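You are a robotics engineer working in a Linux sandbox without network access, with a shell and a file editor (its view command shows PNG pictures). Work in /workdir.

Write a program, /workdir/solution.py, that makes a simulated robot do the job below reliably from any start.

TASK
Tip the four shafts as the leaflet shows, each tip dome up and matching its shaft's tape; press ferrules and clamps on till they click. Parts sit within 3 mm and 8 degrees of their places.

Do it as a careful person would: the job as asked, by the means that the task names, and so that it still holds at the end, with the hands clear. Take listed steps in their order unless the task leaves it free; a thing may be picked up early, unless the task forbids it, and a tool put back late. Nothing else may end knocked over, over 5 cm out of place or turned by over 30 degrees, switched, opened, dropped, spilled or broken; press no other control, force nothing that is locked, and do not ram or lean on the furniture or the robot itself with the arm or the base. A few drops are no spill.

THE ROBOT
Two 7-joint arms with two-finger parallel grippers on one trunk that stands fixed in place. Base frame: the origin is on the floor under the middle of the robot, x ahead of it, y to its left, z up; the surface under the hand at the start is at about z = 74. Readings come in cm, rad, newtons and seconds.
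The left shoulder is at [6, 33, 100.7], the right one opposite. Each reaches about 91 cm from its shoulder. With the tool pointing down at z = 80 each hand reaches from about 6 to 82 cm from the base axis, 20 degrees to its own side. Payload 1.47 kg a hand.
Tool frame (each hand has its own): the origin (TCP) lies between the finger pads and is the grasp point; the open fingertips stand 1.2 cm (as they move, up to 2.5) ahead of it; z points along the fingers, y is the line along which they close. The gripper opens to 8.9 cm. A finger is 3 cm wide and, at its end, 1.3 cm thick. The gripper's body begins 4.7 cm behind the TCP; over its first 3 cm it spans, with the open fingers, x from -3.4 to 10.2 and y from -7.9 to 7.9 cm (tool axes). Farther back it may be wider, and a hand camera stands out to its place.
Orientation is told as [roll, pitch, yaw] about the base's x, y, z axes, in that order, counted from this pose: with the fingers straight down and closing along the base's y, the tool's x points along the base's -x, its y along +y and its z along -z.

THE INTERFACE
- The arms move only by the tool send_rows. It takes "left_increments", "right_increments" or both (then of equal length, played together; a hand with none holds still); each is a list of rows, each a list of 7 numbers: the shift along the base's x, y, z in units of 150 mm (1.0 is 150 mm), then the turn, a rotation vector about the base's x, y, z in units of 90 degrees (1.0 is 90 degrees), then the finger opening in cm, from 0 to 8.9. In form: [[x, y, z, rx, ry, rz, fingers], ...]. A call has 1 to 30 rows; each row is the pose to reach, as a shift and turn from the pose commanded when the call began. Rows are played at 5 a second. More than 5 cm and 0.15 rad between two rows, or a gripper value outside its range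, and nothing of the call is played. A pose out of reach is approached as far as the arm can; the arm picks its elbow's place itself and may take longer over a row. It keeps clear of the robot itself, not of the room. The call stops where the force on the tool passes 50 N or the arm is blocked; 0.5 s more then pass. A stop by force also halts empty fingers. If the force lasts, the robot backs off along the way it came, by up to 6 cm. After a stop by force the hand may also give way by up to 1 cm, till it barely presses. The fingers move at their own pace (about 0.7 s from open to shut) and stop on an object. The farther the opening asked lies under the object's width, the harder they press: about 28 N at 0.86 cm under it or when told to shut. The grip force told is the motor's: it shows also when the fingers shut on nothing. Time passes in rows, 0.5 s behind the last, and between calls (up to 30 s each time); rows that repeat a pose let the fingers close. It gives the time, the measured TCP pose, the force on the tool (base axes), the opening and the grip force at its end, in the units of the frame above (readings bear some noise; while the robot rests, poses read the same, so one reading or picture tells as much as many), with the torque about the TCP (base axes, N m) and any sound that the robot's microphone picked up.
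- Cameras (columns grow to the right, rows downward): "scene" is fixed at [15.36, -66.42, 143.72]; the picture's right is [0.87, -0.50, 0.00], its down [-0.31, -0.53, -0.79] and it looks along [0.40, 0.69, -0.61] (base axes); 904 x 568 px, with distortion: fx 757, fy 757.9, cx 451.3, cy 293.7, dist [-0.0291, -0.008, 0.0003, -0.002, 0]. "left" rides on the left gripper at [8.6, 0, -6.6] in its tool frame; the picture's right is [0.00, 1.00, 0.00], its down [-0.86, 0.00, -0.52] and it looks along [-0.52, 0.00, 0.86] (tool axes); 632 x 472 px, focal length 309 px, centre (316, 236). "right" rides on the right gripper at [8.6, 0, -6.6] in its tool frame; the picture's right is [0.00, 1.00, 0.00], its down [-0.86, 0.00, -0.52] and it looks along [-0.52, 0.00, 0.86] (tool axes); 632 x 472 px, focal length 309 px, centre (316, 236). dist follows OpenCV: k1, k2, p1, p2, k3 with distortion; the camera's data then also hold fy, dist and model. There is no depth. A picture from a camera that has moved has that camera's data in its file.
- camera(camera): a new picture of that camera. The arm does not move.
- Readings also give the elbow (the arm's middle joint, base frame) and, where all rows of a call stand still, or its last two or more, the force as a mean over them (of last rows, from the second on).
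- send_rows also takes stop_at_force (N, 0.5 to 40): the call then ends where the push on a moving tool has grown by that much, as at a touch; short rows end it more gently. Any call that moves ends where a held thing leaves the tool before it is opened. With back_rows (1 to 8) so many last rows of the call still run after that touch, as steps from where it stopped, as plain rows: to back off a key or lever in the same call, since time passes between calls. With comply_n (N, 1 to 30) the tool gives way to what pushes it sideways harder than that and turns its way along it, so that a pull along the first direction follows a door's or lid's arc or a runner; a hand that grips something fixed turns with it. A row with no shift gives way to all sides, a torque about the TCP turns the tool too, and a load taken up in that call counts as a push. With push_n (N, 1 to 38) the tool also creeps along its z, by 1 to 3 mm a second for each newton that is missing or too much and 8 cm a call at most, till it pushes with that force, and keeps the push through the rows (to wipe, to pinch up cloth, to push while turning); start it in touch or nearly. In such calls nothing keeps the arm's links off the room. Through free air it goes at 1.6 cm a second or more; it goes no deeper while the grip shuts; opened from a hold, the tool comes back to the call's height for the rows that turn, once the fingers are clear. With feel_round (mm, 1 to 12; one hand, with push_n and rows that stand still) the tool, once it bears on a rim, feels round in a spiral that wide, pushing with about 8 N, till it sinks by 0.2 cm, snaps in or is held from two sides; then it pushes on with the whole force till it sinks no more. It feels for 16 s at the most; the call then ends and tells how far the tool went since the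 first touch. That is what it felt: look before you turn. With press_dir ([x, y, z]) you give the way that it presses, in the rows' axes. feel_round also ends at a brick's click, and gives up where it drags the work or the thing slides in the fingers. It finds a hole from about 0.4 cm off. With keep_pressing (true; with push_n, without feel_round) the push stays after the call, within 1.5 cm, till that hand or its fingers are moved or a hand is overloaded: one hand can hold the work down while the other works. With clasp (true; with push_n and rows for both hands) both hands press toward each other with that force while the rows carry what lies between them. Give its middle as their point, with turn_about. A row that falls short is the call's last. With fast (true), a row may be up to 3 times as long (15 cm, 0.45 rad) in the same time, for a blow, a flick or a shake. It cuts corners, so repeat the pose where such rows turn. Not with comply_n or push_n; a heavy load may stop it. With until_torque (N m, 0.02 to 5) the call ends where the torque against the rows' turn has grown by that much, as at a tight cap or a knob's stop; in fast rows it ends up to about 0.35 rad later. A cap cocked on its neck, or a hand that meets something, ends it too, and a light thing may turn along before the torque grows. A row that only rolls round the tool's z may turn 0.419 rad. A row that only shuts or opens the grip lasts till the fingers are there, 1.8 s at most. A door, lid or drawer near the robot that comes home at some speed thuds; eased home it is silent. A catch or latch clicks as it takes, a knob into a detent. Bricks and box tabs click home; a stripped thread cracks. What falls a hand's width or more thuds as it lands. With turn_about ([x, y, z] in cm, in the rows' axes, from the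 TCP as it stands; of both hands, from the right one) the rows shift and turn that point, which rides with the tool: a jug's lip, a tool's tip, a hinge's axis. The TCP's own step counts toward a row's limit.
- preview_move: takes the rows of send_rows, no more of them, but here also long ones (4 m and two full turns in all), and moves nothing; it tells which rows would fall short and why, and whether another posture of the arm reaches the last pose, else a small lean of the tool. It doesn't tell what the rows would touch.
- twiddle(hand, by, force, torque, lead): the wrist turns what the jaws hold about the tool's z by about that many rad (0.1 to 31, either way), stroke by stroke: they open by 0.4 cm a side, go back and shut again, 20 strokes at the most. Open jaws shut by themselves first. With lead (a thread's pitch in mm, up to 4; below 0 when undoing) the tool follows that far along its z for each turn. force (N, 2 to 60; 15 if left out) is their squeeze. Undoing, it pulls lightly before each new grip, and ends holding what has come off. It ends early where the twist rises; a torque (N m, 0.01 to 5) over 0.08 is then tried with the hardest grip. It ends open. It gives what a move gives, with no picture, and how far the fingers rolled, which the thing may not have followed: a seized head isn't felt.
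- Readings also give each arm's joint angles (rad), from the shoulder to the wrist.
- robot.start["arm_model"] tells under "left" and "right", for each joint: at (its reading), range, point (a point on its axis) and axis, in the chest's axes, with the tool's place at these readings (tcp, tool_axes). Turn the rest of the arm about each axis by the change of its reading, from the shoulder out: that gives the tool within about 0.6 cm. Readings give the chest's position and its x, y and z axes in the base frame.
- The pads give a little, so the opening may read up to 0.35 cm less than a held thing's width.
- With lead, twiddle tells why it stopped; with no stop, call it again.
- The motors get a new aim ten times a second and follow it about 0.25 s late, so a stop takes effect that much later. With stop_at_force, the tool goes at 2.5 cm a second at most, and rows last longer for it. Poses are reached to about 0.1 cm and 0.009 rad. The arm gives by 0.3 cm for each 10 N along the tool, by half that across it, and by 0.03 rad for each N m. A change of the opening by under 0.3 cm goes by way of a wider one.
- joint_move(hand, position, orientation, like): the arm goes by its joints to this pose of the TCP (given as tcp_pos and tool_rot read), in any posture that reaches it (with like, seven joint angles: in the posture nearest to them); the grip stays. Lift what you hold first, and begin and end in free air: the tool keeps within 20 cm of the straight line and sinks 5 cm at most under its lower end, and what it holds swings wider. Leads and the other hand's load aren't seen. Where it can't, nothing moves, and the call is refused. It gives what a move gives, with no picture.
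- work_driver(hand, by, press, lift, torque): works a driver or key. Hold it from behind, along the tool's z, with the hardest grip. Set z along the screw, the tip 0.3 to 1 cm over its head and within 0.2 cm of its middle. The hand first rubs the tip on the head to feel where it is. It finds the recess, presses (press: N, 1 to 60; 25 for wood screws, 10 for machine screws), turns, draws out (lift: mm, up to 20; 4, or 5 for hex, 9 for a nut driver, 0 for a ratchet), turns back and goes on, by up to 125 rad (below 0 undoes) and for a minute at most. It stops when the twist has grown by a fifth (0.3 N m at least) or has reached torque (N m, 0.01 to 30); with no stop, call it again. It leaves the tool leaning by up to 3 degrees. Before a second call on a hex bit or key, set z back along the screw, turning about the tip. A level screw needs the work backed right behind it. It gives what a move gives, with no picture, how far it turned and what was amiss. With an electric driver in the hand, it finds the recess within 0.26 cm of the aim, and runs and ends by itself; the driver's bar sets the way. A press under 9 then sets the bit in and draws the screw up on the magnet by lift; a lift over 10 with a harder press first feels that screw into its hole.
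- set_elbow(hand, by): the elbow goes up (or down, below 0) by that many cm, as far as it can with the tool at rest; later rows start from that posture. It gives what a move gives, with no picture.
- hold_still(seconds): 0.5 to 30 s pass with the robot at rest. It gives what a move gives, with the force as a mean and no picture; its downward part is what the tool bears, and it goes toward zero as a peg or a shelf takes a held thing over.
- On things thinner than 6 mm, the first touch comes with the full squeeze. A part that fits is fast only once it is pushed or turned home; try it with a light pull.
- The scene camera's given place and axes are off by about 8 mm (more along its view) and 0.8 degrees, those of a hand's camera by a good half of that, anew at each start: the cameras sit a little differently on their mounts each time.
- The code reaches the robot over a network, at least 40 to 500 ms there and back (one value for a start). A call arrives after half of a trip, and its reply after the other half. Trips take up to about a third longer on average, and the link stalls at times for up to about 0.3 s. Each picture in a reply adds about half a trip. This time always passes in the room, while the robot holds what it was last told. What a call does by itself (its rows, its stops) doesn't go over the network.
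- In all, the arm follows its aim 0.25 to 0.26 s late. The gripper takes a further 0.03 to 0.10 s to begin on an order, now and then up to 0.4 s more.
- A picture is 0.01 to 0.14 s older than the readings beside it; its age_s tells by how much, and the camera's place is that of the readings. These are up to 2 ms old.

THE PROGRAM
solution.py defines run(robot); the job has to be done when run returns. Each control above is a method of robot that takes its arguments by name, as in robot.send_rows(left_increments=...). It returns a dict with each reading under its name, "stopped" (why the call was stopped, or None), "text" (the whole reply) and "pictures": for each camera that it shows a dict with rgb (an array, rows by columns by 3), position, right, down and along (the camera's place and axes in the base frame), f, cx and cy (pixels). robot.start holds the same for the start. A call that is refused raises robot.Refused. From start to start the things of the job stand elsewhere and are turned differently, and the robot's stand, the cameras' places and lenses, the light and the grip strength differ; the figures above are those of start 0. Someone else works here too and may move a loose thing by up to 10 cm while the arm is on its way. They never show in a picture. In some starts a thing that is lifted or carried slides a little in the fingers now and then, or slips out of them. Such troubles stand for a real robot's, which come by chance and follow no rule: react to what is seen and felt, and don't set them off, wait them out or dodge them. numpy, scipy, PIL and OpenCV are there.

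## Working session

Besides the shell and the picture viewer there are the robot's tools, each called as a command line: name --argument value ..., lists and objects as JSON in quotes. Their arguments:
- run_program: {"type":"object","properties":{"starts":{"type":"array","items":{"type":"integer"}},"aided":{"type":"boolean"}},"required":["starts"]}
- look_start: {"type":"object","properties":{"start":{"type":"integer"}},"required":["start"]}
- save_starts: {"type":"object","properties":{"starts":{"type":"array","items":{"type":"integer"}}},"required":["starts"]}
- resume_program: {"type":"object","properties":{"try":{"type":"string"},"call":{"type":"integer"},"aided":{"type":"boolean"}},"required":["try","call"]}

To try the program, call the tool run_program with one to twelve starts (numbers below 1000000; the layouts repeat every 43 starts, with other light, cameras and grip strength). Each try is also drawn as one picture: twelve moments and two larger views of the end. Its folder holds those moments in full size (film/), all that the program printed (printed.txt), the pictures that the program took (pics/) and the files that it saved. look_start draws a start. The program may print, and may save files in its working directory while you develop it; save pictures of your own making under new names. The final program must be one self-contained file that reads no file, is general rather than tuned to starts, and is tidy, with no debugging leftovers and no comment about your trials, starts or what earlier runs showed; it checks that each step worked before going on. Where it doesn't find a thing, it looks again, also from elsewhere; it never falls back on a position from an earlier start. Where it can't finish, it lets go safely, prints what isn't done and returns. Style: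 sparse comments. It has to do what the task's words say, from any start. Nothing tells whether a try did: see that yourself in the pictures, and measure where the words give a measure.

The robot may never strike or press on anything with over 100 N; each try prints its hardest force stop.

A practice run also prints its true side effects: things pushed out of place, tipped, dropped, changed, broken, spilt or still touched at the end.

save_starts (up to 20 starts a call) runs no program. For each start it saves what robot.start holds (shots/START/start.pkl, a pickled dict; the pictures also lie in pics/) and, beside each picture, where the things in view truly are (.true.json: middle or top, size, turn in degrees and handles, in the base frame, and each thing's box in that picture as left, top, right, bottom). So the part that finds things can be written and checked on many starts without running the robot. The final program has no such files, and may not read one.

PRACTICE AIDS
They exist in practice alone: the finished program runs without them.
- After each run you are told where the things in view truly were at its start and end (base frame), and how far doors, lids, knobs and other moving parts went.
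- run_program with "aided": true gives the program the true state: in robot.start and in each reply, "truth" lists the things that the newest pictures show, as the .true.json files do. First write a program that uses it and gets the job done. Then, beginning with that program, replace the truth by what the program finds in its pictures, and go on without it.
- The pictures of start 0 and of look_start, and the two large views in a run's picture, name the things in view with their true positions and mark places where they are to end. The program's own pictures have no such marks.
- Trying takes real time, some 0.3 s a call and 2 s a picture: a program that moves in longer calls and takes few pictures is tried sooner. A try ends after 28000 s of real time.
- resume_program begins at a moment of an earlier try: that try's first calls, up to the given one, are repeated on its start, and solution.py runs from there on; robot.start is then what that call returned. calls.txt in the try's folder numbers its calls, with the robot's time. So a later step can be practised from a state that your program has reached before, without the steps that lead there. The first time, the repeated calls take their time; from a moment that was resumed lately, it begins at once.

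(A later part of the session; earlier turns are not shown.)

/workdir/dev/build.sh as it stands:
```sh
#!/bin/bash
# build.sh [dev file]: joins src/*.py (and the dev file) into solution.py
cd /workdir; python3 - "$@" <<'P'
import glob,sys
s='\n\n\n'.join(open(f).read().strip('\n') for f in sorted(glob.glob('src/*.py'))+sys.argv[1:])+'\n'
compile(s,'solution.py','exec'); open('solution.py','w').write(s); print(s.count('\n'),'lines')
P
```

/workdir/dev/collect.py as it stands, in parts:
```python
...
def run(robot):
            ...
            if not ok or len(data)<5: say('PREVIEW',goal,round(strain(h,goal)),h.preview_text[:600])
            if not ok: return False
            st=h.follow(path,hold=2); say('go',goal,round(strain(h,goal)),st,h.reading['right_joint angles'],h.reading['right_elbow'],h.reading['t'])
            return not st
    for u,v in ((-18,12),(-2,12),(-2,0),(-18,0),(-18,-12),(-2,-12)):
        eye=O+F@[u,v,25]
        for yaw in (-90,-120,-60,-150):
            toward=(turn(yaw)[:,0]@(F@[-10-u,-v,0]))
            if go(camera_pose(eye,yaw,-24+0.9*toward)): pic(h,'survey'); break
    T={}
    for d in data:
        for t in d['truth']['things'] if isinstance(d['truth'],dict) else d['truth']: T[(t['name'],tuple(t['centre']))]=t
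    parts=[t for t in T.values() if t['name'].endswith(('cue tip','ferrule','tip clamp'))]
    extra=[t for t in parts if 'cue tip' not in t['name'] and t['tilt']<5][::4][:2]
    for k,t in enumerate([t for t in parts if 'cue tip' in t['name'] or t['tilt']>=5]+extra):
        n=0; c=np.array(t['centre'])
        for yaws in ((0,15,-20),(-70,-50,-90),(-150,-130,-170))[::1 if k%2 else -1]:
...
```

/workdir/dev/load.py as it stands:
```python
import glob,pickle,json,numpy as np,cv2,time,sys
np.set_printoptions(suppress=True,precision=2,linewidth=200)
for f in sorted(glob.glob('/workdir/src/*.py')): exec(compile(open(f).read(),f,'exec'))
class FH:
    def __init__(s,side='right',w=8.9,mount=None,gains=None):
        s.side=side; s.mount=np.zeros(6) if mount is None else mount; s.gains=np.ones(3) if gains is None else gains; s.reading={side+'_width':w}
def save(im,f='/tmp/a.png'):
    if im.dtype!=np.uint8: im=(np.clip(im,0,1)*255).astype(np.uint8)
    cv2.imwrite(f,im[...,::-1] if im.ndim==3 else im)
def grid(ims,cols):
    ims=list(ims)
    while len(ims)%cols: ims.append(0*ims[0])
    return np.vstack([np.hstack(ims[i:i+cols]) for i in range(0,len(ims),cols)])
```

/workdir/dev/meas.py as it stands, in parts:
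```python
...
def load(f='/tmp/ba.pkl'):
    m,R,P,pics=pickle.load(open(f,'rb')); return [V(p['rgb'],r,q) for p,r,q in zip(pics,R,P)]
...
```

run_program --starts '[17,27]' --aided true

```text
start 17: the program ran to its end; ended at 106 s after 85 calls; force stops 0; side effects: none; picture: runs/009_start17/film.png
truly, at the start (base frame, cm): blue cue tip middle [54.8, 3.4, 75.4], turned 30.0 degrees; brown cue tip middle [44.0, 22.0, 74.4], turned -118.0 degrees; green cue tip middle [54.7, 18.0, 76.1], turned 118.0 degrees; black cue tip middle [40.7, 4.0, 74.4], turned 12.0 degrees; white ferrule middle [48.3, 8.9, 75.9], turned -12.0 degrees; orange tip clamp middle [54.1, 25.2, 76.3], turned -172.0 degrees; white ferrule middle [60.5, -3.1, 74.9], turned -19.0 degrees; orange tip clamp middle [48.6, -2.8, 76.3], turned -43.0 degrees; white ferrule middle [43.8, -3.9, 74.9], turned 177.0 degrees; orange tip clamp middle [56.9, -5.0, 76.3], turned -12.0 degrees; white ferrule middle [43.5, 7.7, 75.9], turned 129.0 degrees; orange tip clamp middle [59.2, 10.3, 76.3], turned 157.0 degrees; purple diamond inlay middle [47.8, -16.1, 75.3], turned 96.0 degrees; black bar inlay middle [47.8, -10.9, 75.3], turned -6.0 degrees; black dot inlay middle [47.8, -21.3, 75.3], turned 86.0 degrees; red arrow inlay middle [52.3, -13.5, 75.3], turned -86.0 degrees
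truly, at the end (base frame, cm): blue cue tip middle [54.8, 3.4, 75.4], turned 30.0 degrees; brown cue tip middle [44.0, 22.0, 74.4], turned -118.0 degrees; green cue tip middle [54.7, 18.0, 76.1], turned 118.0 degrees; black cue tip middle [40.7, 4.0, 74.4], turned 12.0 degrees; white ferrule middle [50.2, 3.4, 75.9], turned -26.0 degrees; orange tip clamp middle [54.1, 25.2, 76.3], turned -172.0 degrees; white ferrule middle [60.5, -3.1, 74.9], turned -19.0 degrees; orange tip clamp middle [48.6, -2.8, 76.3], turned -43.0 degrees; white ferrule middle [43.8, -3.9, 74.9], turned 177.0 degrees; orange tip clamp middle [56.9, -5.0, 76.3], turned -12.0 degrees; white ferrule middle [43.5, 7.7, 75.9], turned 129.0 degrees; orange tip clamp middle [59.2, 10.3, 76.3], turned 157.0 degrees; tip parts board middle [50.1, 10.2, 74.8], turned -91.0 degrees; black bar inlay middle [47.8, -10.9, 75.3], turned -6.0 degrees; red arrow inlay middle [52.3, -13.5, 75.3], turned -86.0 degrees; purple diamond inlay middle [47.8, -16.1, 75.3], turned 96.0 degrees
27 12 0.8508996 [63.6  9.8 74. ] 0.0 106.0

start 27: the program ran to its end; ended at 114 s after 91 calls; force stops 0; side effects: none; picture: runs/009_start27/film.png
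truly, at the start (base frame, cm): blue cue tip middle [32.3, -11.6, 74.4], turned 9.0 degrees; brown cue tip middle [21.6, 13.1, 74.4], turned 41.0 degrees; green cue tip middle [24.6, 8.8, 75.7], turned -96.0 degrees; black cue tip middle [27.3, -1.1, 75.8], turned 164.0 degrees; white ferrule middle [37.2, 14.1, 74.9], turned -25.0 degrees; orange tip clamp middle [28.5, -13.6, 76.3], turned -31.0 degrees; white ferrule middle [32.4, 14.6, 74.9], turned 59.0 degrees; orange tip clamp middle [33.2, 5.6, 77.3], turned -128.0 degrees; white ferrule middle [37.6, -12.4, 74.6], turned 0.0 degrees; orange tip clamp middle [39.7, -5.9, 76.3], turned -44.0 degrees; white ferrule middle [24.0, -14.1, 74.9], turned -99.0 degrees; orange tip clamp middle [34.2, -15.0, 76.3], turned -31.0 degrees; red arrow inlay middle [32.3, -23.5, 75.3], turned -86.0 degrees; red arrow inlay middle [32.3, -28.7, 75.3], turned -101.0 degrees; black bar inlay middle [27.8, -20.9, 75.3], turned -6.0 degrees; finished inlay sample middle [49.8, -36.5, 77.4], turned -90.0 degrees
truly, at the end (base frame, cm): blue cue tip middle [32.3, -11.6, 74.4], turned 9.0 degrees; brown cue tip middle [21.6, 13.1, 74.4], turned 41.0 degrees; green cue tip middle [24.6, 8.8, 75.7], turned -96.0 degrees; black cue tip middle [27.3, -1.1, 75.8], turned 164.0 degrees; white ferrule middle [37.2, 14.1, 74.9], turned -25.0 degrees; orange tip clamp middle [28.5, -13.6, 76.3], turned -31.0 degrees; white ferrule middle [32.4, 14.6, 74.9], turned 59.0 degrees; orange tip clamp middle [33.2, 5.6, 77.3], turned -128.0 degrees; white ferrule middle [37.6, -12.4, 74.6], turned 0.0 degrees; orange tip clamp middle [39.7, -5.9, 76.3], turned -44.0 degrees; white ferrule middle [24.0, -14.1, 74.9], turned -99.0 degrees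; orange tip clamp middle [34.2, -15.0, 76.3], turned -31.0 degrees; tip parts board middle [31.2, 0.0, 74.8], turned -90.0 degrees; black bar inlay middle [27.8, -20.9, 75.3], turned -6.0 degrees; red arrow inlay middle [32.3, -23.5, 75.3], turned -86.0 degrees; purple diamond inlay middle [27.8, -26.1, 75.3], turned 96.0 degrees
30 12 0.75894225 [44.  -0.2 74. ] 0.0 114.3
```

```bash
cd /workdir && cut -c1-520 runs/009_start17/log.txt | head -30; echo; grep -c PREV runs/009_start*/log.txt; grep PREV runs/009_start27/log.txt | cut -c1-400 | tail -5; cat >> dev/load.py <<'E'
def dataset(d):
    D=pickle.load(open(d+'/data.pkl','rb'))
    for e in D['data']: e['pic']['rgb']=cv2.imdecode(e['pic']['rgb'],1)
    return D
E
python3 - <<'E'
exec(open('dev/load.py').read())
ims=[]
for s in (17,27):
    D=dataset(f'runs/009_start{s}'); ims+=[e['pic']['rgb'] for e in D['data'] if e['name']=='survey']
save(cv2.resize(grid(ims,3),None,fx=.85,fy=.85,interpolation=cv2.INTER_AREA))
E
```

```text
park None [0.211, -0.756, -0.452, 2.149, -0.309, 1.686, -2.258]
park None [0.735, -1.007, -0.641, 2.119, -0.559, 1.873, -1.925]
ov None [1.466, -0.389, -0.747, 2.021, -0.201, 1.48, -2.351]
ov None [1.531, -0.007, -0.763, 1.861, -0.003, 1.29, -2.375]
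ov None [1.459, 0.305, -0.819, 1.489, 0.374, 1.525, -2.08]
[ 0.25 -0.06 -0.1   0.01 -0.   -0.  ] 0.8508996 [63.6  9.8 74. ] 0.0
PREVIEW [ 45.6   14.93  90.61 -90.   -13.2 ] 60 every row is in reach
go [ 45.6   14.93  90.61 -90.   -13.2 ] 60 None [1.517, 0.62, -0.867, 1.641, 0.75, 1.023, -1.169] [10.94, -13.44, 122.7] 19.6
PREVIEW [  58.01   15.59   90.87 -120.    -11.05] 68 every row is in reach
go [  58.01   15.59   90.87 -120.    -11.05] 68 None [1.201, 0.955, -0.874, 1.094, 0.812, 1.211, -0.646] [19.17, -10.25, 115.01] 22.3
go [ 61.6    4.63  89.47 -90.   -24.  ] 63 None [0.997, 0.738, -0.721, 1.445, 0.972, 1.107, -1.576] [21.23, -15.57, 119.48] 24.9
go [ 45.6    4.63  89.47 -90.   -24.  ] 50 None [1.473, 0.295, -0.852, 2.089, 0.848, 0.764, -1.499] [11.09, -21.61, 127.65] 27.4
go [ 45.6   -5.5   88.67 -90.   -34.8 ] 43 None [1.323, 0.07, -0.897, 2.335, 0.981, 0.742, -1.88] [11.22, -29.1, 129.89] 29.6
go [ 61.6   -5.5   88.67 -90.   -34.8 ] 58 None [0.932, 0.649, -0.822, 1.691, 1.199, 1.18, -1.943] [21.23, -18.98, 121.88] 32.0
go [  53.82    3.23   83.23 -170.     20.  ] 68 None [1.072, 1.112, -0.986, 1.051, 0.89, 1.707, 0.065] [22.89, -10.83, 111.18] 36.7
go [ 55.14   2.46  83.23 -70.    20.  ] 64 None [1.382, 0.96, -0.955, 1.433, 0.433, 1.187, -1.463] [14.99, -8.4, 115.06] 41.8
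go [55.8   3.4  83.23  0.   20.  ] 55 None [1.333, 0.628, -0.717, 1.88, 0.312, 0.517, -2.623] [14.2, -14.03, 122.23] 45.8
go [45.   22.   82.23  0.   20.  ] 63 None [1.548, 0.873, -0.698, 1.485, 0.302, 0.766, -2.246] [10.0, -8.46, 116.43] 49.0
go [ 44.64  21.23  82.23 -50.    20.  ] 69 None [1.459, 1.117, -0.812, 1.012, 0.389, 1.312, -1.407] [12.7, -5.73, 110.31] 52.7
PREVIEW [  43.05   21.45   83.52 -150.     10.  ] 70 right hand would fall short: row 2, 3 (row 2: the arm is stretched; short by 0.3 cm and 0.436 rad; another posture of the arm reaches the last pose)
PREVIEW [  43.3    21.16   83.52 -130.     10.  ] 70 right hand would fall short: row 3 (row 3: the arm is stretched; short by 0.6 cm and 0.681 rad; another posture of the arm reaches the last pose)
PREVIEW [  42.92   21.81   83.52 -170.     10.  ] 70 right hand would fall short: row 2, 3, 4 (row 2: the arm is stretched; short by 0.3 cm and 0.279 rad; another posture of the arm reaches the last pose)
go [  43.18   21.53   85.74 -150.      0.  ] 67 None [1.517, 1.002, -0.955, 1.203, 0.789, 1.306, 0.086] [11.78, -6.88, 113.92] 57.8
go [  53.88   17.53   87.44 -150.      0.  ] 71 None [1.159, 1.11, -0.869, 0.831, 0.759, 1.443, 0.031] [20.61, -9.26, 110.74] 60.0
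go [ 54.7   17.05  87.44 -90.     0.  ] 71 None [1.121, 1.093, -0.803, 0.82, 0.7, 1.431, -1.007] [21.27, -9.85, 110.8] 63.5
go [55.7  18.   83.93  0.   20.  ] 66 None [1.344, 0.965, -0.742, 1.295, 0.426, 0.841, -2.464] [15.1, -8.32, 114.05] 68.1
go [41.7   4.   82.23  0.   20.  ] 46 None [1.88, 0.468, -1.0, 2.269, 0.258, 0.414, -2.393] [5.55, -16.59, 125.7] 71.1
go [ 41.04   3.06  82.23 -70.    20.  ] 55 None [1.883, 0.845, -1.154, 1.885, 0.51, 1.086, -1.386] [3.28, -9.35, 118.76] 75.2
go [  39.83    3.5    82.23 -150.     20.  ] 58 None [1.665, 0.983, -1.218, 1.663, 0.874, 1.557, -0.286] [8.6, -7.37, 115.39] 79.6
go [  47.43    8.4    83.73 -150.     20.  ] 67 None [1.297, 1.122, -1.086, 1.112, 0.888, 1.728, -0.162] [17.95, -7.82, 110.94] 82.2

runs/009_start17/log.txt:5
runs/009_start27/log.txt:2
PREVIEW [ 26.     4.93  90.61 -90.   -13.2 ] 40 every row is in reach
PREVIEW [ 42.     4.93  90.61 -90.   -13.2 ] 50 every row is in reach
```

View /tmp/a.png

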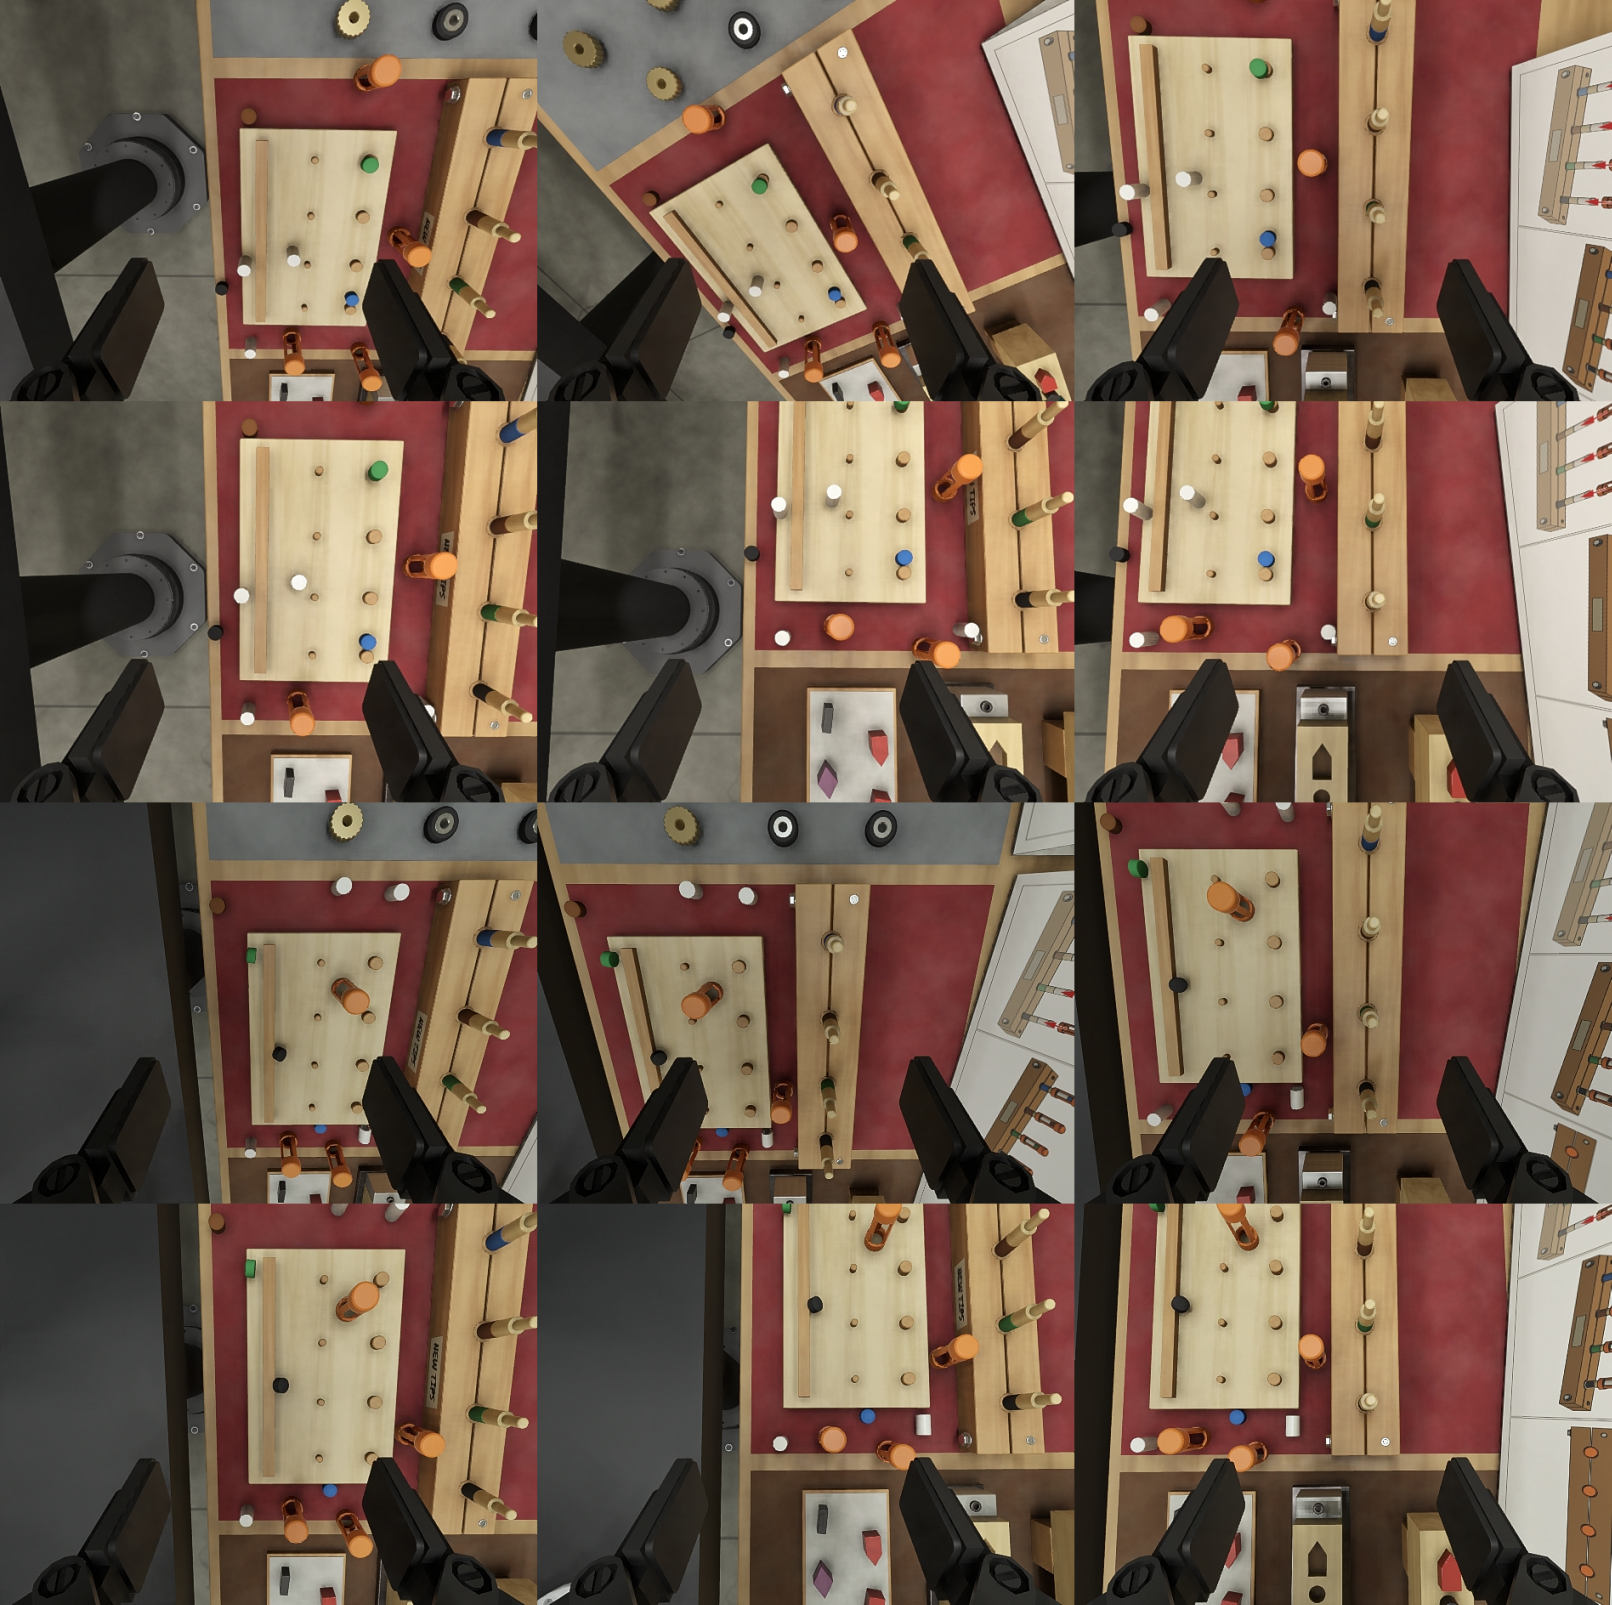

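```bash
cd /workdir && sed -i 's/-24+0.9\*toward/-27+0.9*toward/' dev/collect.py && dev/build.sh dev/collect.py
```

```text
360 lines
```

run_program --starts '[1,2,3,7,8,11,13,14,15,19,23,28]' --aided true

```text
start 1: the program ran to its end; ended at 124 s after 91 calls; force stops 0; side effects: none; picture: runs/010_start1/film.png
truly, at the start (base frame, cm): blue cue tip middle [23.3, 9.6, 74.4], turned -56.0 degrees; brown cue tip middle [36.2, 14.0, 75.4], turned -117.0 degrees; green cue tip middle [29.1, 14.7, 75.4], turned 125.0 degrees; black cue tip middle [22.4, 14.4, 74.4], turned 152.0 degrees; white ferrule middle [49.2, 7.5, 74.9], turned -16.0 degrees; orange tip clamp middle [23.8, 23.9, 76.3], turned -77.0 degrees; white ferrule middle [38.5, -4.5, 74.9], turned -109.0 degrees; orange tip clamp middle [24.2, -5.5, 76.3], turned -62.0 degrees; white ferrule middle [30.3, -3.0, 74.9], turned 16.0 degrees; orange tip clamp middle [40.1, 10.3, 76.5], turned 91.0 degrees; white ferrule middle [27.5, 5.9, 75.9], turned 110.0 degrees; orange tip clamp middle [38.3, 23.7, 76.3], turned 36.0 degrees; red arrow inlay middle [32.3, -13.5, 75.3], turned -86.0 degrees; black bar inlay middle [27.8, -10.9, 75.3], turned -6.0 degrees; red arrow inlay middle [32.3, -18.7, 75.3], turned -101.0 degrees; black rubber wheel middle [40.3, 29.3, 74.5], turned -90.0 degrees
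truly, at the end (base frame, cm): blue cue tip middle [23.3, 9.6, 74.4], turned -56.0 degrees; brown cue tip middle [36.2, 14.0, 75.4], turned -117.0 degrees; green cue tip middle [29.1, 14.7, 75.4], turned 125.0 degrees; black cue tip middle [22.4, 14.4, 74.4], turned 152.0 degrees; white ferrule middle [49.2, 7.5, 74.9], turned -16.0 degrees; orange tip clamp middle [23.8, 23.9, 76.3], turned -77.0 degrees; white ferrule middle [38.5, -4.5, 74.9], turned -109.0 degrees; orange tip clamp middle [22.1, -11.0, 75.1], turned -20.0 degrees; white ferrule middle [30.3, -3.0, 74.9], turned 16.0 degrees; orange tip clamp middle [40.1, 10.3, 76.5], turned 91.0 degrees; white ferrule middle [27.5, 5.9, 75.9], turned 110.0 degrees; orange tip clamp middle [38.3, 23.7, 76.3], turned 36.0 degrees; tip parts board middle [31.2, 10.0, 74.8], turned -90.0 degrees; black bar inlay middle [27.8, -10.9, 75.3], turned -6.0 degrees; red arrow inlay middle [32.3, -13.5, 75.3], turned -86.0 degrees; purple diamond inlay middle [27.8, -16.1, 75.3], turned 96.0 degrees
30 12 0.70930433 [44.   9.6 74. ] 0.0 124.3

start 2: the program ran to its end; ended at 138 s after 83 calls; force stops 0; side effects: none; picture: runs/010_start2/film.png
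truly, at the start (base frame, cm): blue cue tip middle [32.3, 5.4, 75.8], turned -107.0 degrees; brown cue tip middle [29.9, 11.4, 75.4], turned -101.0 degrees; green cue tip middle [36.8, 18.8, 75.4], turned 118.0 degrees; black cue tip middle [35.2, -4.7, 74.4], turned 84.0 degrees; white ferrule middle [43.4, 23.4, 74.9], turned -47.0 degrees; orange tip clamp middle [35.2, 6.1, 77.3], turned 91.0 degrees; white ferrule middle [27.3, 17.5, 74.9], turned -101.0 degrees; orange tip clamp middle [38.5, 13.4, 77.3], turned -109.0 degrees; white ferrule middle [45.5, 11.7, 74.9], turned 162.0 degrees; orange tip clamp middle [26.3, -1.8, 76.3], turned 146.0 degrees; white ferrule middle [25.9, 9.6, 74.9], turned 158.0 degrees; orange tip clamp middle [37.1, 24.7, 76.3], turned -59.0 degrees; black rubber wheel middle [45.3, 29.3, 74.5], turned -90.0 degrees; brass thumb nut middle [41.3, 34.5, 74.7], turned -90.0 degrees; brass thumb nut middle [37.3, 29.3, 74.7], turned -90.0 degrees; black rubber wheel middle [49.3, 34.5, 74.5], turned -90.0 degrees
truly, at the end (base frame, cm): blue cue tip middle [32.3, 5.4, 75.8], turned -107.0 degrees; brown cue tip middle [29.9, 11.4, 75.4], turned -101.0 degrees; green cue tip middle [36.8, 18.8, 75.4], turned 118.0 degrees; black cue tip middle [35.2, -4.7, 74.4], turned 84.0 degrees; white ferrule middle [43.4, 23.4, 74.9], turned -47.0 degrees; orange tip clamp middle [35.2, 6.1, 77.3], turned 91.0 degrees; white ferrule middle [27.3, 17.5, 74.9], turned -101.0 degrees; orange tip clamp middle [38.5, 13.4, 77.3], turned -109.0 degrees; white ferrule middle [45.5, 11.7, 74.9], turned 162.0 degrees; orange tip clamp middle [26.3, -1.8, 76.3], turned 146.0 degrees; white ferrule middle [25.9, 9.6, 74.9], turned 158.0 degrees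; orange tip clamp middle [37.1, 24.7, 76.3], turned -59.0 degrees; tip parts board middle [36.2, 10.0, 74.8], turned -90.0 degrees; black bar inlay middle [32.8, -10.9, 75.3], turned -6.0 degrees; red arrow inlay middle [37.3, -13.5, 75.3], turned -86.0 degrees; purple diamond inlay middle [32.8, -16.1, 75.3], turned 96.0 degrees
27 12 0.8290719 [49.2  9.8 74. ] 0.0 137.3

start 3: the program ran to its end; ended at 124 s after 92 calls; force stops 0; side effects: none; picture: runs/010_start3/film.png
truly, at the start (base frame, cm): blue cue tip middle [41.6, 4.1, 75.4], turned 172.0 degrees; brown cue tip middle [36.9, -14.5, 74.4], turned -32.0 degrees; green cue tip middle [32.4, 2.8, 74.4], turned -63.0 degrees; black cue tip middle [48.4, 15.7, 74.4], turned 83.0 degrees; white ferrule middle [47.4, -3.9, 75.9], turned -63.0 degrees; orange tip clamp middle [41.3, -13.9, 75.1], turned 180.0 degrees; white ferrule middle [31.7, -10.4, 74.9], turned -129.0 degrees; orange tip clamp middle [47.6, -13.7, 76.3], turned 78.0 degrees; white ferrule middle [35.4, 14.2, 74.9], turned -2.0 degrees; orange tip clamp middle [41.0, 13.8, 76.3], turned -162.0 degrees; white ferrule middle [59.7, 1.3, 74.9], turned 43.0 degrees; orange tip clamp middle [41.4, -1.0, 77.3], turned 26.0 degrees; brass thumb nut middle [42.3, 19.3, 74.7], turned -90.0 degrees; tip parts board middle [41.2, 0.0, 74.8], turned -90.0 degrees; brass thumb nut middle [38.3, 24.5, 74.7], turned -90.0 degrees; brass thumb nut middle [46.3, 24.5, 74.7], turned -90.0 degrees
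truly, at the end (base frame, cm): blue cue tip middle [41.6, 4.1, 75.4], turned 172.0 degrees; brown cue tip middle [36.9, -14.5, 74.4], turned -32.0 degrees; green cue tip middle [32.4, 2.8, 74.4], turned -63.0 degrees; black cue tip middle [48.4, 15.7, 74.4], turned 83.0 degrees; white ferrule middle [47.4, -3.9, 75.9], turned -63.0 degrees; orange tip clamp middle [41.3, -13.9, 75.1], turned 180.0 degrees; white ferrule middle [31.7, -10.4, 74.9], turned -129.0 degrees; orange tip clamp middle [47.6, -13.7, 76.3], turned 78.0 degrees; white ferrule middle [35.4, 14.2, 74.9], turned -2.0 degrees; orange tip clamp middle [41.0, 13.8, 76.3], turned -162.0 degrees; white ferrule middle [59.7, 1.3, 74.9], turned 43.0 degrees; orange tip clamp middle [41.4, -1.0, 77.3], turned 26.0 degrees; tip parts board middle [41.2, 0.0, 74.8], turned -90.0 degrees; black bar inlay middle [37.8, -20.9, 75.3], turned -6.0 degrees; red arrow inlay middle [42.3, -23.5, 75.3], turned -86.0 degrees; purple diamond inlay middle [37.8, -26.1, 75.3], turned 96.0 degrees
30 12 0.87004805 [53.8  0.2 74. ] 0.0 124.3

start 7: the program ran to its end; ended at 122 s after 82 calls; force stops 0; side effects: none; picture: runs/010_start7/film.png
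truly, at the start (base frame, cm): blue cue tip middle [31.9, -9.5, 75.4], turned -57.0 degrees; brown cue tip middle [39.7, 12.7, 74.4], turned 25.0 degrees; green cue tip middle [22.0, 6.2, 74.4], turned -43.0 degrees; black cue tip middle [23.0, -8.7, 74.4], turned -176.0 degrees; white ferrule middle [33.3, -13.3, 74.9], turned 69.0 degrees; orange tip clamp middle [37.2, -14.3, 76.3], turned -119.0 degrees; white ferrule middle [21.8, -15.3, 74.9], turned -38.0 degrees; orange tip clamp middle [34.4, 1.5, 77.3], turned -54.0 degrees; white ferrule middle [24.1, 13.9, 74.9], turned -53.0 degrees; orange tip clamp middle [32.2, 14.8, 76.3], turned 81.0 degrees; white ferrule middle [35.2, 9.1, 75.9], turned 132.0 degrees; orange tip clamp middle [27.6, -12.7, 76.3], turned -174.0 degrees; red arrow inlay middle [32.3, -23.5, 75.3], turned -86.0 degrees; red arrow inlay middle [32.3, -28.7, 75.3], turned -101.0 degrees; pocketed maple blank middle [40.3, -36.5, 76.4], turned -90.0 degrees; finished inlay sample middle [49.8, -36.5, 77.4], turned -90.0 degrees
truly, at the end (base frame, cm): blue cue tip middle [31.9, -9.5, 75.4], turned -57.0 degrees; brown cue tip middle [39.7, 12.7, 74.4], turned 25.0 degrees; green cue tip middle [22.0, 6.2, 74.4], turned -43.0 degrees; black cue tip middle [23.0, -8.7, 74.4], turned -176.0 degrees; white ferrule middle [33.3, -13.3, 74.9], turned 69.0 degrees; orange tip clamp middle [37.2, -14.3, 76.3], turned -119.0 degrees; white ferrule middle [21.8, -15.3, 74.9], turned -38.0 degrees; orange tip clamp middle [34.4, 1.5, 77.3], turned -54.0 degrees; white ferrule middle [24.1, 13.9, 74.9], turned -53.0 degrees; orange tip clamp middle [32.2, 14.8, 76.3], turned 81.0 degrees; white ferrule middle [35.2, 9.1, 75.9], turned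 132.0 degrees; orange tip clamp middle [27.6, -12.7, 76.3], turned -174.0 degrees; tip parts board middle [31.2, 0.0, 74.8], turned -90.0 degrees; black bar inlay middle [27.8, -20.9, 75.3], turned -6.0 degrees; red arrow inlay middle [32.3, -23.5, 75.3], turned -86.0 degrees; purple diamond inlay middle [27.8, -26.1, 75.3], turned 96.0 degrees
27 12 0.7249372 [44.   0.2 74. ] 0.0 121.7

start 8: the program ran to its end; ended at 134 s after 100 calls; force stops 0; side effects: none; picture: runs/010_start8/film.png
truly, at the start (base frame, cm): blue cue tip middle [40.8, 8.7, 74.4], turned -21.0 degrees; brown cue tip middle [27.0, 0.3, 74.4], turned 167.0 degrees; green cue tip middle [43.7, -16.6, 74.4], turned 144.0 degrees; black cue tip middle [42.9, 4.4, 75.4], turned 16.0 degrees; white ferrule middle [25.9, 4.0, 74.9], turned -64.0 degrees; orange tip clamp middle [30.1, 10.9, 76.3], turned -63.0 degrees; white ferrule middle [44.4, -5.6, 74.6], turned -90.0 degrees; orange tip clamp middle [33.6, -20.9, 76.3], turned 35.0 degrees; white ferrule middle [39.7, -14.6, 75.9], turned -21.0 degrees; orange tip clamp middle [45.1, -10.4, 76.5], turned -38.0 degrees; white ferrule middle [36.8, 3.7, 75.9], turned -21.0 degrees; orange tip clamp middle [26.3, -7.2, 76.3], turned -155.0 degrees; black rubber wheel middle [49.3, 19.5, 74.5], turned -90.0 degrees; brass thumb nut middle [41.3, 19.5, 74.7], turned -90.0 degrees; black rubber wheel middle [45.3, 14.3, 74.5], turned -90.0 degrees; plywood rest frame middle [45.3, 32.7, 76.0], turned -90.0 degrees
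truly, at the end (base frame, cm): blue cue tip middle [40.8, 8.7, 74.4], turned -21.0 degrees; brown cue tip middle [27.0, 0.3, 74.4], turned 167.0 degrees; green cue tip middle [43.7, -16.6, 74.4], turned 144.0 degrees; black cue tip middle [42.9, 4.4, 75.4], turned 16.0 degrees; white ferrule middle [25.9, 4.0, 74.9], turned -64.0 degrees; orange tip clamp middle [30.1, 10.9, 76.3], turned -63.0 degrees; white ferrule middle [44.4, -5.6, 74.6], turned -90.0 degrees; orange tip clamp middle [33.6, -20.9, 76.3], turned 35.0 degrees; white ferrule middle [39.7, -14.6, 75.9], turned -21.0 degrees; orange tip clamp middle [45.1, -10.4, 76.5], turned -38.0 degrees; white ferrule middle [36.8, 3.7, 75.9], turned -21.0 degrees; orange tip clamp middle [26.3, -7.2, 76.3], turned -155.0 degrees; tip parts board middle [36.2, -5.0, 74.8], turned -90.0 degrees; black bar inlay middle [32.8, -25.9, 75.3], turned -6.0 degrees; red arrow inlay middle [37.3, -28.5, 75.3], turned -86.0 degrees; purple diamond inlay middle [32.8, -31.1, 75.3], turned 96.0 degrees
33 12 0.7855501 [49.2 -5.  74. ] 0.0 134.3

start 11: the program ran to its end; ended at 112 s after 82 calls; force stops 0; side effects: none; picture: runs/010_start11/film.png
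truly, at the start (base frame, cm): blue cue tip middle [28.4, -15.4, 74.4], turned -105.0 degrees; brown cue tip middle [22.2, -8.5, 74.4], turned -46.0 degrees; green cue tip middle [37.5, 5.6, 75.4], turned -58.0 degrees; black cue tip middle [27.5, 6.0, 75.7], turned -58.0 degrees; white ferrule middle [24.4, 1.7, 75.9], turned 60.0 degrees; orange tip clamp middle [38.9, -15.1, 76.3], turned 117.0 degrees; white ferrule middle [24.5, -13.3, 74.9], turned -91.0 degrees; orange tip clamp middle [30.7, 0.7, 77.3], turned -36.0 degrees; white ferrule middle [32.2, -15.1, 74.9], turned 122.0 degrees; orange tip clamp middle [31.8, 14.3, 76.3], turned -7.0 degrees; white ferrule middle [33.7, 8.4, 75.9], turned -163.0 degrees; orange tip clamp middle [21.4, -2.3, 76.3], turned -30.0 degrees; tipping leaflet middle [64.7, -13.2, 87.3], turned -92.0 degrees; red arrow inlay middle [32.3, -23.5, 75.3], turned -86.0 degrees; black bar inlay middle [27.8, -20.9, 75.3], turned -6.0 degrees; red arrow inlay middle [32.3, -28.7, 75.3], turned -101.0 degrees
truly, at the end (base frame, cm): blue cue tip middle [28.4, -15.4, 74.4], turned -105.0 degrees; brown cue tip middle [22.2, -8.5, 74.4], turned -46.0 degrees; green cue tip middle [37.5, 5.6, 75.4], turned -58.0 degrees; black cue tip middle [27.5, 6.0, 75.7], turned -58.0 degrees; white ferrule middle [24.4, 1.7, 75.9], turned 60.0 degrees; orange tip clamp middle [38.9, -15.1, 76.3], turned 117.0 degrees; white ferrule middle [24.5, -13.3, 74.9], turned -91.0 degrees; orange tip clamp middle [30.7, 0.7, 77.3], turned -36.0 degrees; white ferrule middle [32.2, -15.1, 74.9], turned 122.0 degrees; orange tip clamp middle [31.8, 14.3, 76.3], turned -7.0 degrees; white ferrule middle [33.7, 8.4, 75.9], turned -163.0 degrees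; orange tip clamp middle [21.4, -2.3, 76.3], turned -30.0 degrees; tip parts board middle [31.2, 0.0, 74.8], turned -90.0 degrees; black bar inlay middle [27.8, -20.9, 75.3], turned -6.0 degrees; red arrow inlay middle [32.3, -23.5, 75.3], turned -86.0 degrees; purple diamond inlay middle [27.8, -26.1, 75.3], turned 96.0 degrees
27 12 0.6547342 [44.  0. 74.] 0.0 111.6

start 13: the program ran to its end; ended at 116 s after 93 calls; force stops 0; side effects: none; picture: runs/010_start13/film.png
truly, at the start (base frame, cm): blue cue tip middle [44.8, 7.2, 75.4], turned 32.0 degrees; brown cue tip middle [52.5, 0.2, 75.4], turned 107.0 degrees; green cue tip middle [52.2, 3.7, 75.4], turned 107.0 degrees; black cue tip middle [54.0, 7.1, 75.4], turned 0.0 degrees; white ferrule middle [41.4, 6.3, 74.9], turned 119.0 degrees; orange tip clamp middle [52.7, 14.1, 76.3], turned 96.0 degrees; white ferrule middle [69.6, 8.1, 74.9], turned -56.0 degrees; orange tip clamp middle [50.3, -5.3, 77.3], turned -31.0 degrees; white ferrule middle [68.6, 4.0, 74.9], turned 149.0 degrees; orange tip clamp middle [51.3, -15.1, 76.3], turned -50.0 degrees; white ferrule middle [48.1, -12.5, 74.6], turned -180.0 degrees; orange tip clamp middle [57.4, 14.5, 76.3], turned 112.0 degrees; black bar inlay middle [47.8, -20.9, 75.3], turned -6.0 degrees; purple diamond inlay middle [47.8, -26.1, 75.3], turned 96.0 degrees; red arrow inlay middle [52.3, -23.5, 75.3], turned -86.0 degrees; brass thumb nut middle [48.3, 24.5, 74.7], turned -90.0 degrees
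truly, at the end (base frame, cm): blue cue tip middle [44.8, 7.2, 75.4], turned 32.0 degrees; brown cue tip middle [52.5, 0.2, 75.4], turned 107.0 degrees; green cue tip middle [52.2, 3.7, 75.4], turned 107.0 degrees; black cue tip middle [54.0, 7.1, 75.4], turned 0.0 degrees; white ferrule middle [41.4, 6.3, 74.9], turned 119.0 degrees; orange tip clamp middle [52.7, 14.1, 76.3], turned 96.0 degrees; white ferrule middle [69.6, 8.1, 74.9], turned -56.0 degrees; orange tip clamp middle [50.3, -5.3, 77.3], turned -31.0 degrees; white ferrule middle [68.6, 4.0, 74.9], turned 149.0 degrees; orange tip clamp middle [51.3, -15.1, 76.3], turned -50.0 degrees; white ferrule middle [48.1, -12.5, 74.6], turned -180.0 degrees; orange tip clamp middle [57.4, 14.5, 76.3], turned 112.0 degrees; tip parts board middle [51.2, 0.0, 74.8], turned -90.0 degrees; black bar inlay middle [47.8, -20.9, 75.3], turned -6.0 degrees; red arrow inlay middle [52.3, -23.5, 75.3], turned -86.0 degrees; purple diamond inlay middle [47.8, -26.1, 75.3], turned 96.0 degrees
29 12 0.91309464 [64.  0. 74.] 0.0 115.7

start 14: the program ran to its end; ended at 118 s after 82 calls; force stops 0; side effects: none; picture: runs/010_start14/film.png
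truly, at the start (base frame, cm): blue cue tip middle [28.0, -13.9, 74.7], turned 87.0 degrees; brown cue tip middle [41.1, 7.5, 74.4], turned 44.0 degrees; green cue tip middle [27.7, -18.8, 74.4], turned 116.0 degrees; black cue tip middle [34.2, 7.8, 74.4], turned 122.0 degrees; white ferrule middle [53.6, -11.3, 74.9], turned -61.0 degrees; orange tip clamp middle [34.9, 2.3, 77.3], turned -103.0 degrees; white ferrule middle [38.1, 9.7, 74.9], turned -172.0 degrees; orange tip clamp middle [45.0, -9.9, 76.3], turned -133.0 degrees; white ferrule middle [39.0, 2.5, 75.9], turned -149.0 degrees; orange tip clamp middle [39.6, -5.3, 77.3], turned 158.0 degrees; white ferrule middle [26.0, 11.1, 74.9], turned -86.0 degrees; orange tip clamp middle [43.9, 10.0, 76.3], turned -171.0 degrees; brass thumb nut middle [41.3, 19.5, 74.7], turned -90.0 degrees; black rubber wheel middle [45.3, 14.3, 74.5], turned -90.0 degrees; brass thumb nut middle [37.3, 14.3, 74.7], turned -90.0 degrees; black rubber wheel middle [49.3, 19.5, 74.5], turned -90.0 degrees
truly, at the end (base frame, cm): blue cue tip middle [28.0, -13.9, 74.7], turned 87.0 degrees; brown cue tip middle [41.1, 7.5, 74.4], turned 44.0 degrees; green cue tip middle [27.7, -18.8, 74.4], turned 116.0 degrees; black cue tip middle [34.2, 7.8, 74.4], turned 122.0 degrees; white ferrule middle [53.6, -11.3, 74.9], turned -61.0 degrees; orange tip clamp middle [34.9, 2.3, 77.3], turned -103.0 degrees; white ferrule middle [38.1, 9.7, 74.9], turned -172.0 degrees; orange tip clamp middle [45.0, -9.9, 76.3], turned -133.0 degrees; white ferrule middle [39.0, 2.5, 75.9], turned -149.0 degrees; orange tip clamp middle [39.6, -5.3, 77.3], turned 158.0 degrees; white ferrule middle [26.0, 11.1, 74.9], turned -86.0 degrees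; orange tip clamp middle [43.9, 10.0, 76.3], turned -171.0 degrees; tip parts board middle [36.2, -5.0, 74.8], turned -90.0 degrees; black bar inlay middle [32.8, -25.9, 75.3], turned -6.0 degrees; red arrow inlay middle [37.3, -28.5, 75.3], turned -86.0 degrees; purple diamond inlay middle [32.8, -31.1, 75.3], turned 96.0 degrees
27 12 0.7337884 [49.2 -5.2 74. ] 0.0 118.4

start 15: the program ran to its end; ended at 109 s after 82 calls; force stops 0; side effects: none; picture: runs/010_start15/film.png
truly, at the start (base frame, cm): blue cue tip middle [40.7, 2.3, 76.1], turned 55.0 degrees; brown cue tip middle [36.8, 1.4, 75.4], turned -107.0 degrees; green cue tip middle [36.5, -2.2, 75.7], turned 23.0 degrees; black cue tip middle [26.7, 4.8, 74.4], turned 86.0 degrees; white ferrule middle [39.4, -6.7, 74.9], turned -14.0 degrees; orange tip clamp middle [55.7, 4.3, 76.3], turned 58.0 degrees; white ferrule middle [27.9, -10.0, 74.9], turned -17.0 degrees; orange tip clamp middle [28.2, 19.0, 76.3], turned -165.0 degrees; white ferrule middle [33.2, 5.3, 75.9], turned -132.0 degrees; orange tip clamp middle [44.6, 3.5, 76.3], turned 79.0 degrees; white ferrule middle [34.2, -10.4, 74.9], turned 119.0 degrees; orange tip clamp middle [44.5, -2.6, 76.3], turned -141.0 degrees; red arrow inlay middle [37.3, -18.5, 75.3], turned -86.0 degrees; black bar inlay middle [32.8, -15.9, 75.3], turned -6.0 degrees; red arrow inlay middle [37.3, -23.7, 75.3], turned -101.0 degrees; purple diamond inlay middle [32.8, -21.1, 75.3], turned 96.0 degrees
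truly, at the end (base frame, cm): blue cue tip middle [40.7, 2.3, 76.1], turned 55.0 degrees; brown cue tip middle [36.8, 1.4, 75.4], turned -107.0 degrees; green cue tip middle [36.5, -2.2, 75.7], turned 23.0 degrees; black cue tip middle [26.7, 4.8, 74.4], turned 86.0 degrees; white ferrule middle [39.4, -6.7, 74.9], turned -14.0 degrees; orange tip clamp middle [55.7, 4.3, 76.3], turned 58.0 degrees; white ferrule middle [27.9, -10.0, 74.9], turned -17.0 degrees; orange tip clamp middle [28.2, 19.0, 76.3], turned -165.0 degrees; white ferrule middle [33.2, 5.3, 75.9], turned -132.0 degrees; orange tip clamp middle [44.6, 3.5, 76.3], turned 79.0 degrees; white ferrule middle [34.2, -10.4, 74.9], turned 119.0 degrees; orange tip clamp middle [44.5, -2.6, 76.3], turned -141.0 degrees; tip parts board middle [36.2, 5.0, 74.8], turned -90.0 degrees; black bar inlay middle [32.8, -15.9, 75.3], turned -6.0 degrees; red arrow inlay middle [37.3, -18.5, 75.3], turned -86.0 degrees; purple diamond inlay middle [32.8, -21.1, 75.3], turned 96.0 degrees
27 12 0.87368494 [49.2  5.  74. ] 0.0 109.1

start 19: the program ran to its end; ended at 172 s after 103 calls; force stops 0; side effects: none; picture: runs/010_start19/film.png
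truly, at the start (base frame, cm): blue cue tip middle [26.6, 11.0, 74.4], turned 49.0 degrees; brown cue tip middle [37.5, 19.1, 74.4], turned -16.0 degrees; green cue tip middle [26.9, 2.4, 74.4], turned 174.0 degrees; black cue tip middle [38.2, -1.8, 75.4], turned -173.0 degrees; white ferrule middle [41.6, 20.5, 74.9], turned 39.0 degrees; orange tip clamp middle [45.1, 11.0, 76.5], turned -145.0 degrees; white ferrule middle [26.2, -6.5, 74.9], turned 95.0 degrees; orange tip clamp middle [42.2, -9.7, 76.3], turned 121.0 degrees; white ferrule middle [41.7, 14.9, 75.9], turned -94.0 degrees; orange tip clamp middle [36.1, -10.1, 76.3], turned -28.0 degrees; white ferrule middle [42.1, 6.8, 75.9], turned 97.0 degrees; orange tip clamp middle [31.6, -9.6, 75.1], turned 0.0 degrees; finished inlay sample middle [54.8, -31.5, 77.4], turned -90.0 degrees; pocketed maple blank middle [45.3, -31.5, 76.4], turned -90.0 degrees; red arrow inlay middle [37.3, -23.7, 75.3], turned -101.0 degrees; red arrow inlay middle [37.3, -18.5, 75.3], turned -86.0 degrees
truly, at the end (base frame, cm): blue cue tip middle [26.6, 11.0, 74.4], turned 49.0 degrees; brown cue tip middle [37.5, 19.1, 74.4], turned -16.0 degrees; green cue tip middle [26.9, 2.4, 74.4], turned 174.0 degrees; black cue tip middle [38.2, -1.8, 75.4], turned -173.0 degrees; white ferrule middle [41.6, 20.5, 74.9], turned 39.0 degrees; orange tip clamp middle [45.1, 11.0, 76.5], turned -145.0 degrees; white ferrule middle [26.2, -6.5, 74.9], turned 95.0 degrees; orange tip clamp middle [42.2, -9.7, 76.3], turned 121.0 degrees; white ferrule middle [41.7, 14.9, 75.9], turned -94.0 degrees; orange tip clamp middle [36.1, -10.1, 76.3], turned -28.0 degrees; white ferrule middle [42.1, 6.8, 75.9], turned 97.0 degrees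; orange tip clamp middle [31.6, -9.6, 75.1], turned 0.0 degrees; tip parts board middle [36.2, 5.0, 74.8], turned -90.0 degrees; black bar inlay middle [32.8, -15.9, 75.3], turned -6.0 degrees; red arrow inlay middle [37.3, -18.5, 75.3], turned -86.0 degrees; purple diamond inlay middle [32.8, -21.1, 75.3], turned 96.0 degrees
33 12 0.8238808 [49.2  5.  74. ] 0.0 171.6

start 23: the program ran to its end; ended at 113 s after 91 calls; force stops 0; side effects: none; picture: runs/010_start23/film.png
truly, at the start (base frame, cm): blue cue tip middle [31.8, 12.9, 74.4], turned 167.0 degrees; brown cue tip middle [44.9, 8.1, 74.4], turned 117.0 degrees; green cue tip middle [38.6, -14.2, 74.4], turned 28.0 degrees; black cue tip middle [28.7, -15.1, 74.4], turned 134.0 degrees; white ferrule middle [27.5, -6.2, 74.6], turned -90.0 degrees; orange tip clamp middle [29.2, 15.7, 76.3], turned 44.0 degrees; white ferrule middle [42.1, 14.7, 74.9], turned 50.0 degrees; orange tip clamp middle [37.4, 3.6, 77.3], turned -25.0 degrees; white ferrule middle [26.0, 9.9, 74.9], turned -49.0 degrees; orange tip clamp middle [44.3, -9.2, 76.3], turned 131.0 degrees; white ferrule middle [29.3, 3.0, 75.9], turned 147.0 degrees; orange tip clamp middle [33.1, -0.7, 77.3], turned -91.0 degrees; red arrow inlay middle [37.3, -23.5, 75.3], turned -86.0 degrees; black bar inlay middle [32.8, -20.9, 75.3], turned -6.0 degrees; red arrow inlay middle [37.3, -28.7, 75.3], turned -101.0 degrees; purple diamond inlay middle [32.8, -26.1, 75.3], turned 96.0 degrees
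truly, at the end (base frame, cm): blue cue tip middle [31.8, 12.9, 74.4], turned 167.0 degrees; brown cue tip middle [44.9, 8.1, 74.4], turned 117.0 degrees; green cue tip middle [38.6, -14.2, 74.4], turned 28.0 degrees; black cue tip middle [28.7, -15.1, 74.4], turned 134.0 degrees; white ferrule middle [27.5, -6.2, 74.6], turned -90.0 degrees; orange tip clamp middle [29.2, 15.7, 76.3], turned 44.0 degrees; white ferrule middle [42.1, 14.7, 74.9], turned 50.0 degrees; orange tip clamp middle [37.4, 3.6, 77.3], turned -25.0 degrees; white ferrule middle [26.0, 9.9, 74.9], turned -49.0 degrees; orange tip clamp middle [44.3, -9.2, 76.3], turned 131.0 degrees; white ferrule middle [29.3, 3.0, 75.9], turned 147.0 degrees; orange tip clamp middle [33.1, -0.7, 77.3], turned -91.0 degrees; tip parts board middle [36.2, 0.0, 74.8], turned -90.0 degrees; black bar inlay middle [32.8, -20.9, 75.3], turned -6.0 degrees; red arrow inlay middle [37.3, -23.5, 75.3], turned -86.0 degrees; purple diamond inlay middle [32.8, -26.1, 75.3], turned 96.0 degrees
30 12 0.83922875 [49.  -0.2 74. ] 0.0 112.8

start 28: the program ran to its end; ended at 136 s after 100 calls; force stops 0; side effects: none; picture: runs/010_start28/film.png
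truly, at the start (base frame, cm): blue cue tip middle [31.1, 1.4, 75.4], turned -49.0 degrees; brown cue tip middle [32.2, -12.7, 74.4], turned -5.0 degrees; green cue tip middle [20.8, -6.3, 74.4], turned 26.0 degrees; black cue tip middle [27.4, 5.4, 75.7], turned 144.0 degrees; white ferrule middle [34.8, 14.7, 74.9], turned 91.0 degrees; orange tip clamp middle [28.2, -8.9, 77.3], turned -132.0 degrees; white ferrule middle [26.2, 15.7, 74.9], turned -74.0 degrees; orange tip clamp middle [38.1, 4.7, 77.3], turned 77.0 degrees; white ferrule middle [31.9, 12.4, 74.6], turned 180.0 degrees; orange tip clamp middle [36.5, -14.5, 75.0], turned -180.0 degrees; white ferrule middle [20.9, 10.5, 74.9], turned 116.0 degrees; orange tip clamp middle [23.1, 2.7, 76.3], turned 134.0 degrees; black rubber wheel middle [40.3, 19.3, 74.5], turned -90.0 degrees; brass thumb nut middle [36.3, 24.5, 74.7], turned -90.0 degrees; black rubber wheel middle [44.3, 24.5, 74.5], turned -90.0 degrees; brass thumb nut middle [32.3, 19.3, 74.7], turned -90.0 degrees
truly, at the end (base frame, cm): blue cue tip middle [31.1, 1.4, 75.4], turned -49.0 degrees; brown cue tip middle [32.2, -12.7, 74.4], turned -5.0 degrees; green cue tip middle [20.8, -6.3, 74.4], turned 26.0 degrees; black cue tip middle [27.4, 5.4, 75.7], turned 144.0 degrees; white ferrule middle [36.3, 20.5, 74.7], turned -171.0 degrees; orange tip clamp middle [28.2, -8.9, 77.3], turned -132.0 degrees; white ferrule middle [26.2, 15.7, 74.9], turned -74.0 degrees; orange tip clamp middle [38.1, 4.7, 77.3], turned 77.0 degrees; white ferrule middle [31.9, 12.4, 74.6], turned 180.0 degrees; orange tip clamp middle [36.5, -14.5, 75.0], turned -180.0 degrees; white ferrule middle [20.9, 10.5, 74.9], turned 116.0 degrees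; orange tip clamp middle [23.1, 2.7, 76.3], turned 134.0 degrees; tip parts board middle [31.2, 0.0, 74.8], turned -90.0 degrees; black bar inlay middle [27.8, -20.9, 75.3], turned -6.0 degrees; red arrow inlay middle [32.3, -23.5, 75.3], turned -86.0 degrees; purple diamond inlay middle [27.8, -26.1, 75.3], turned 96.0 degrees
33 12 0.7505374 [44.4  0.  74. ] 0.0 135.7
```

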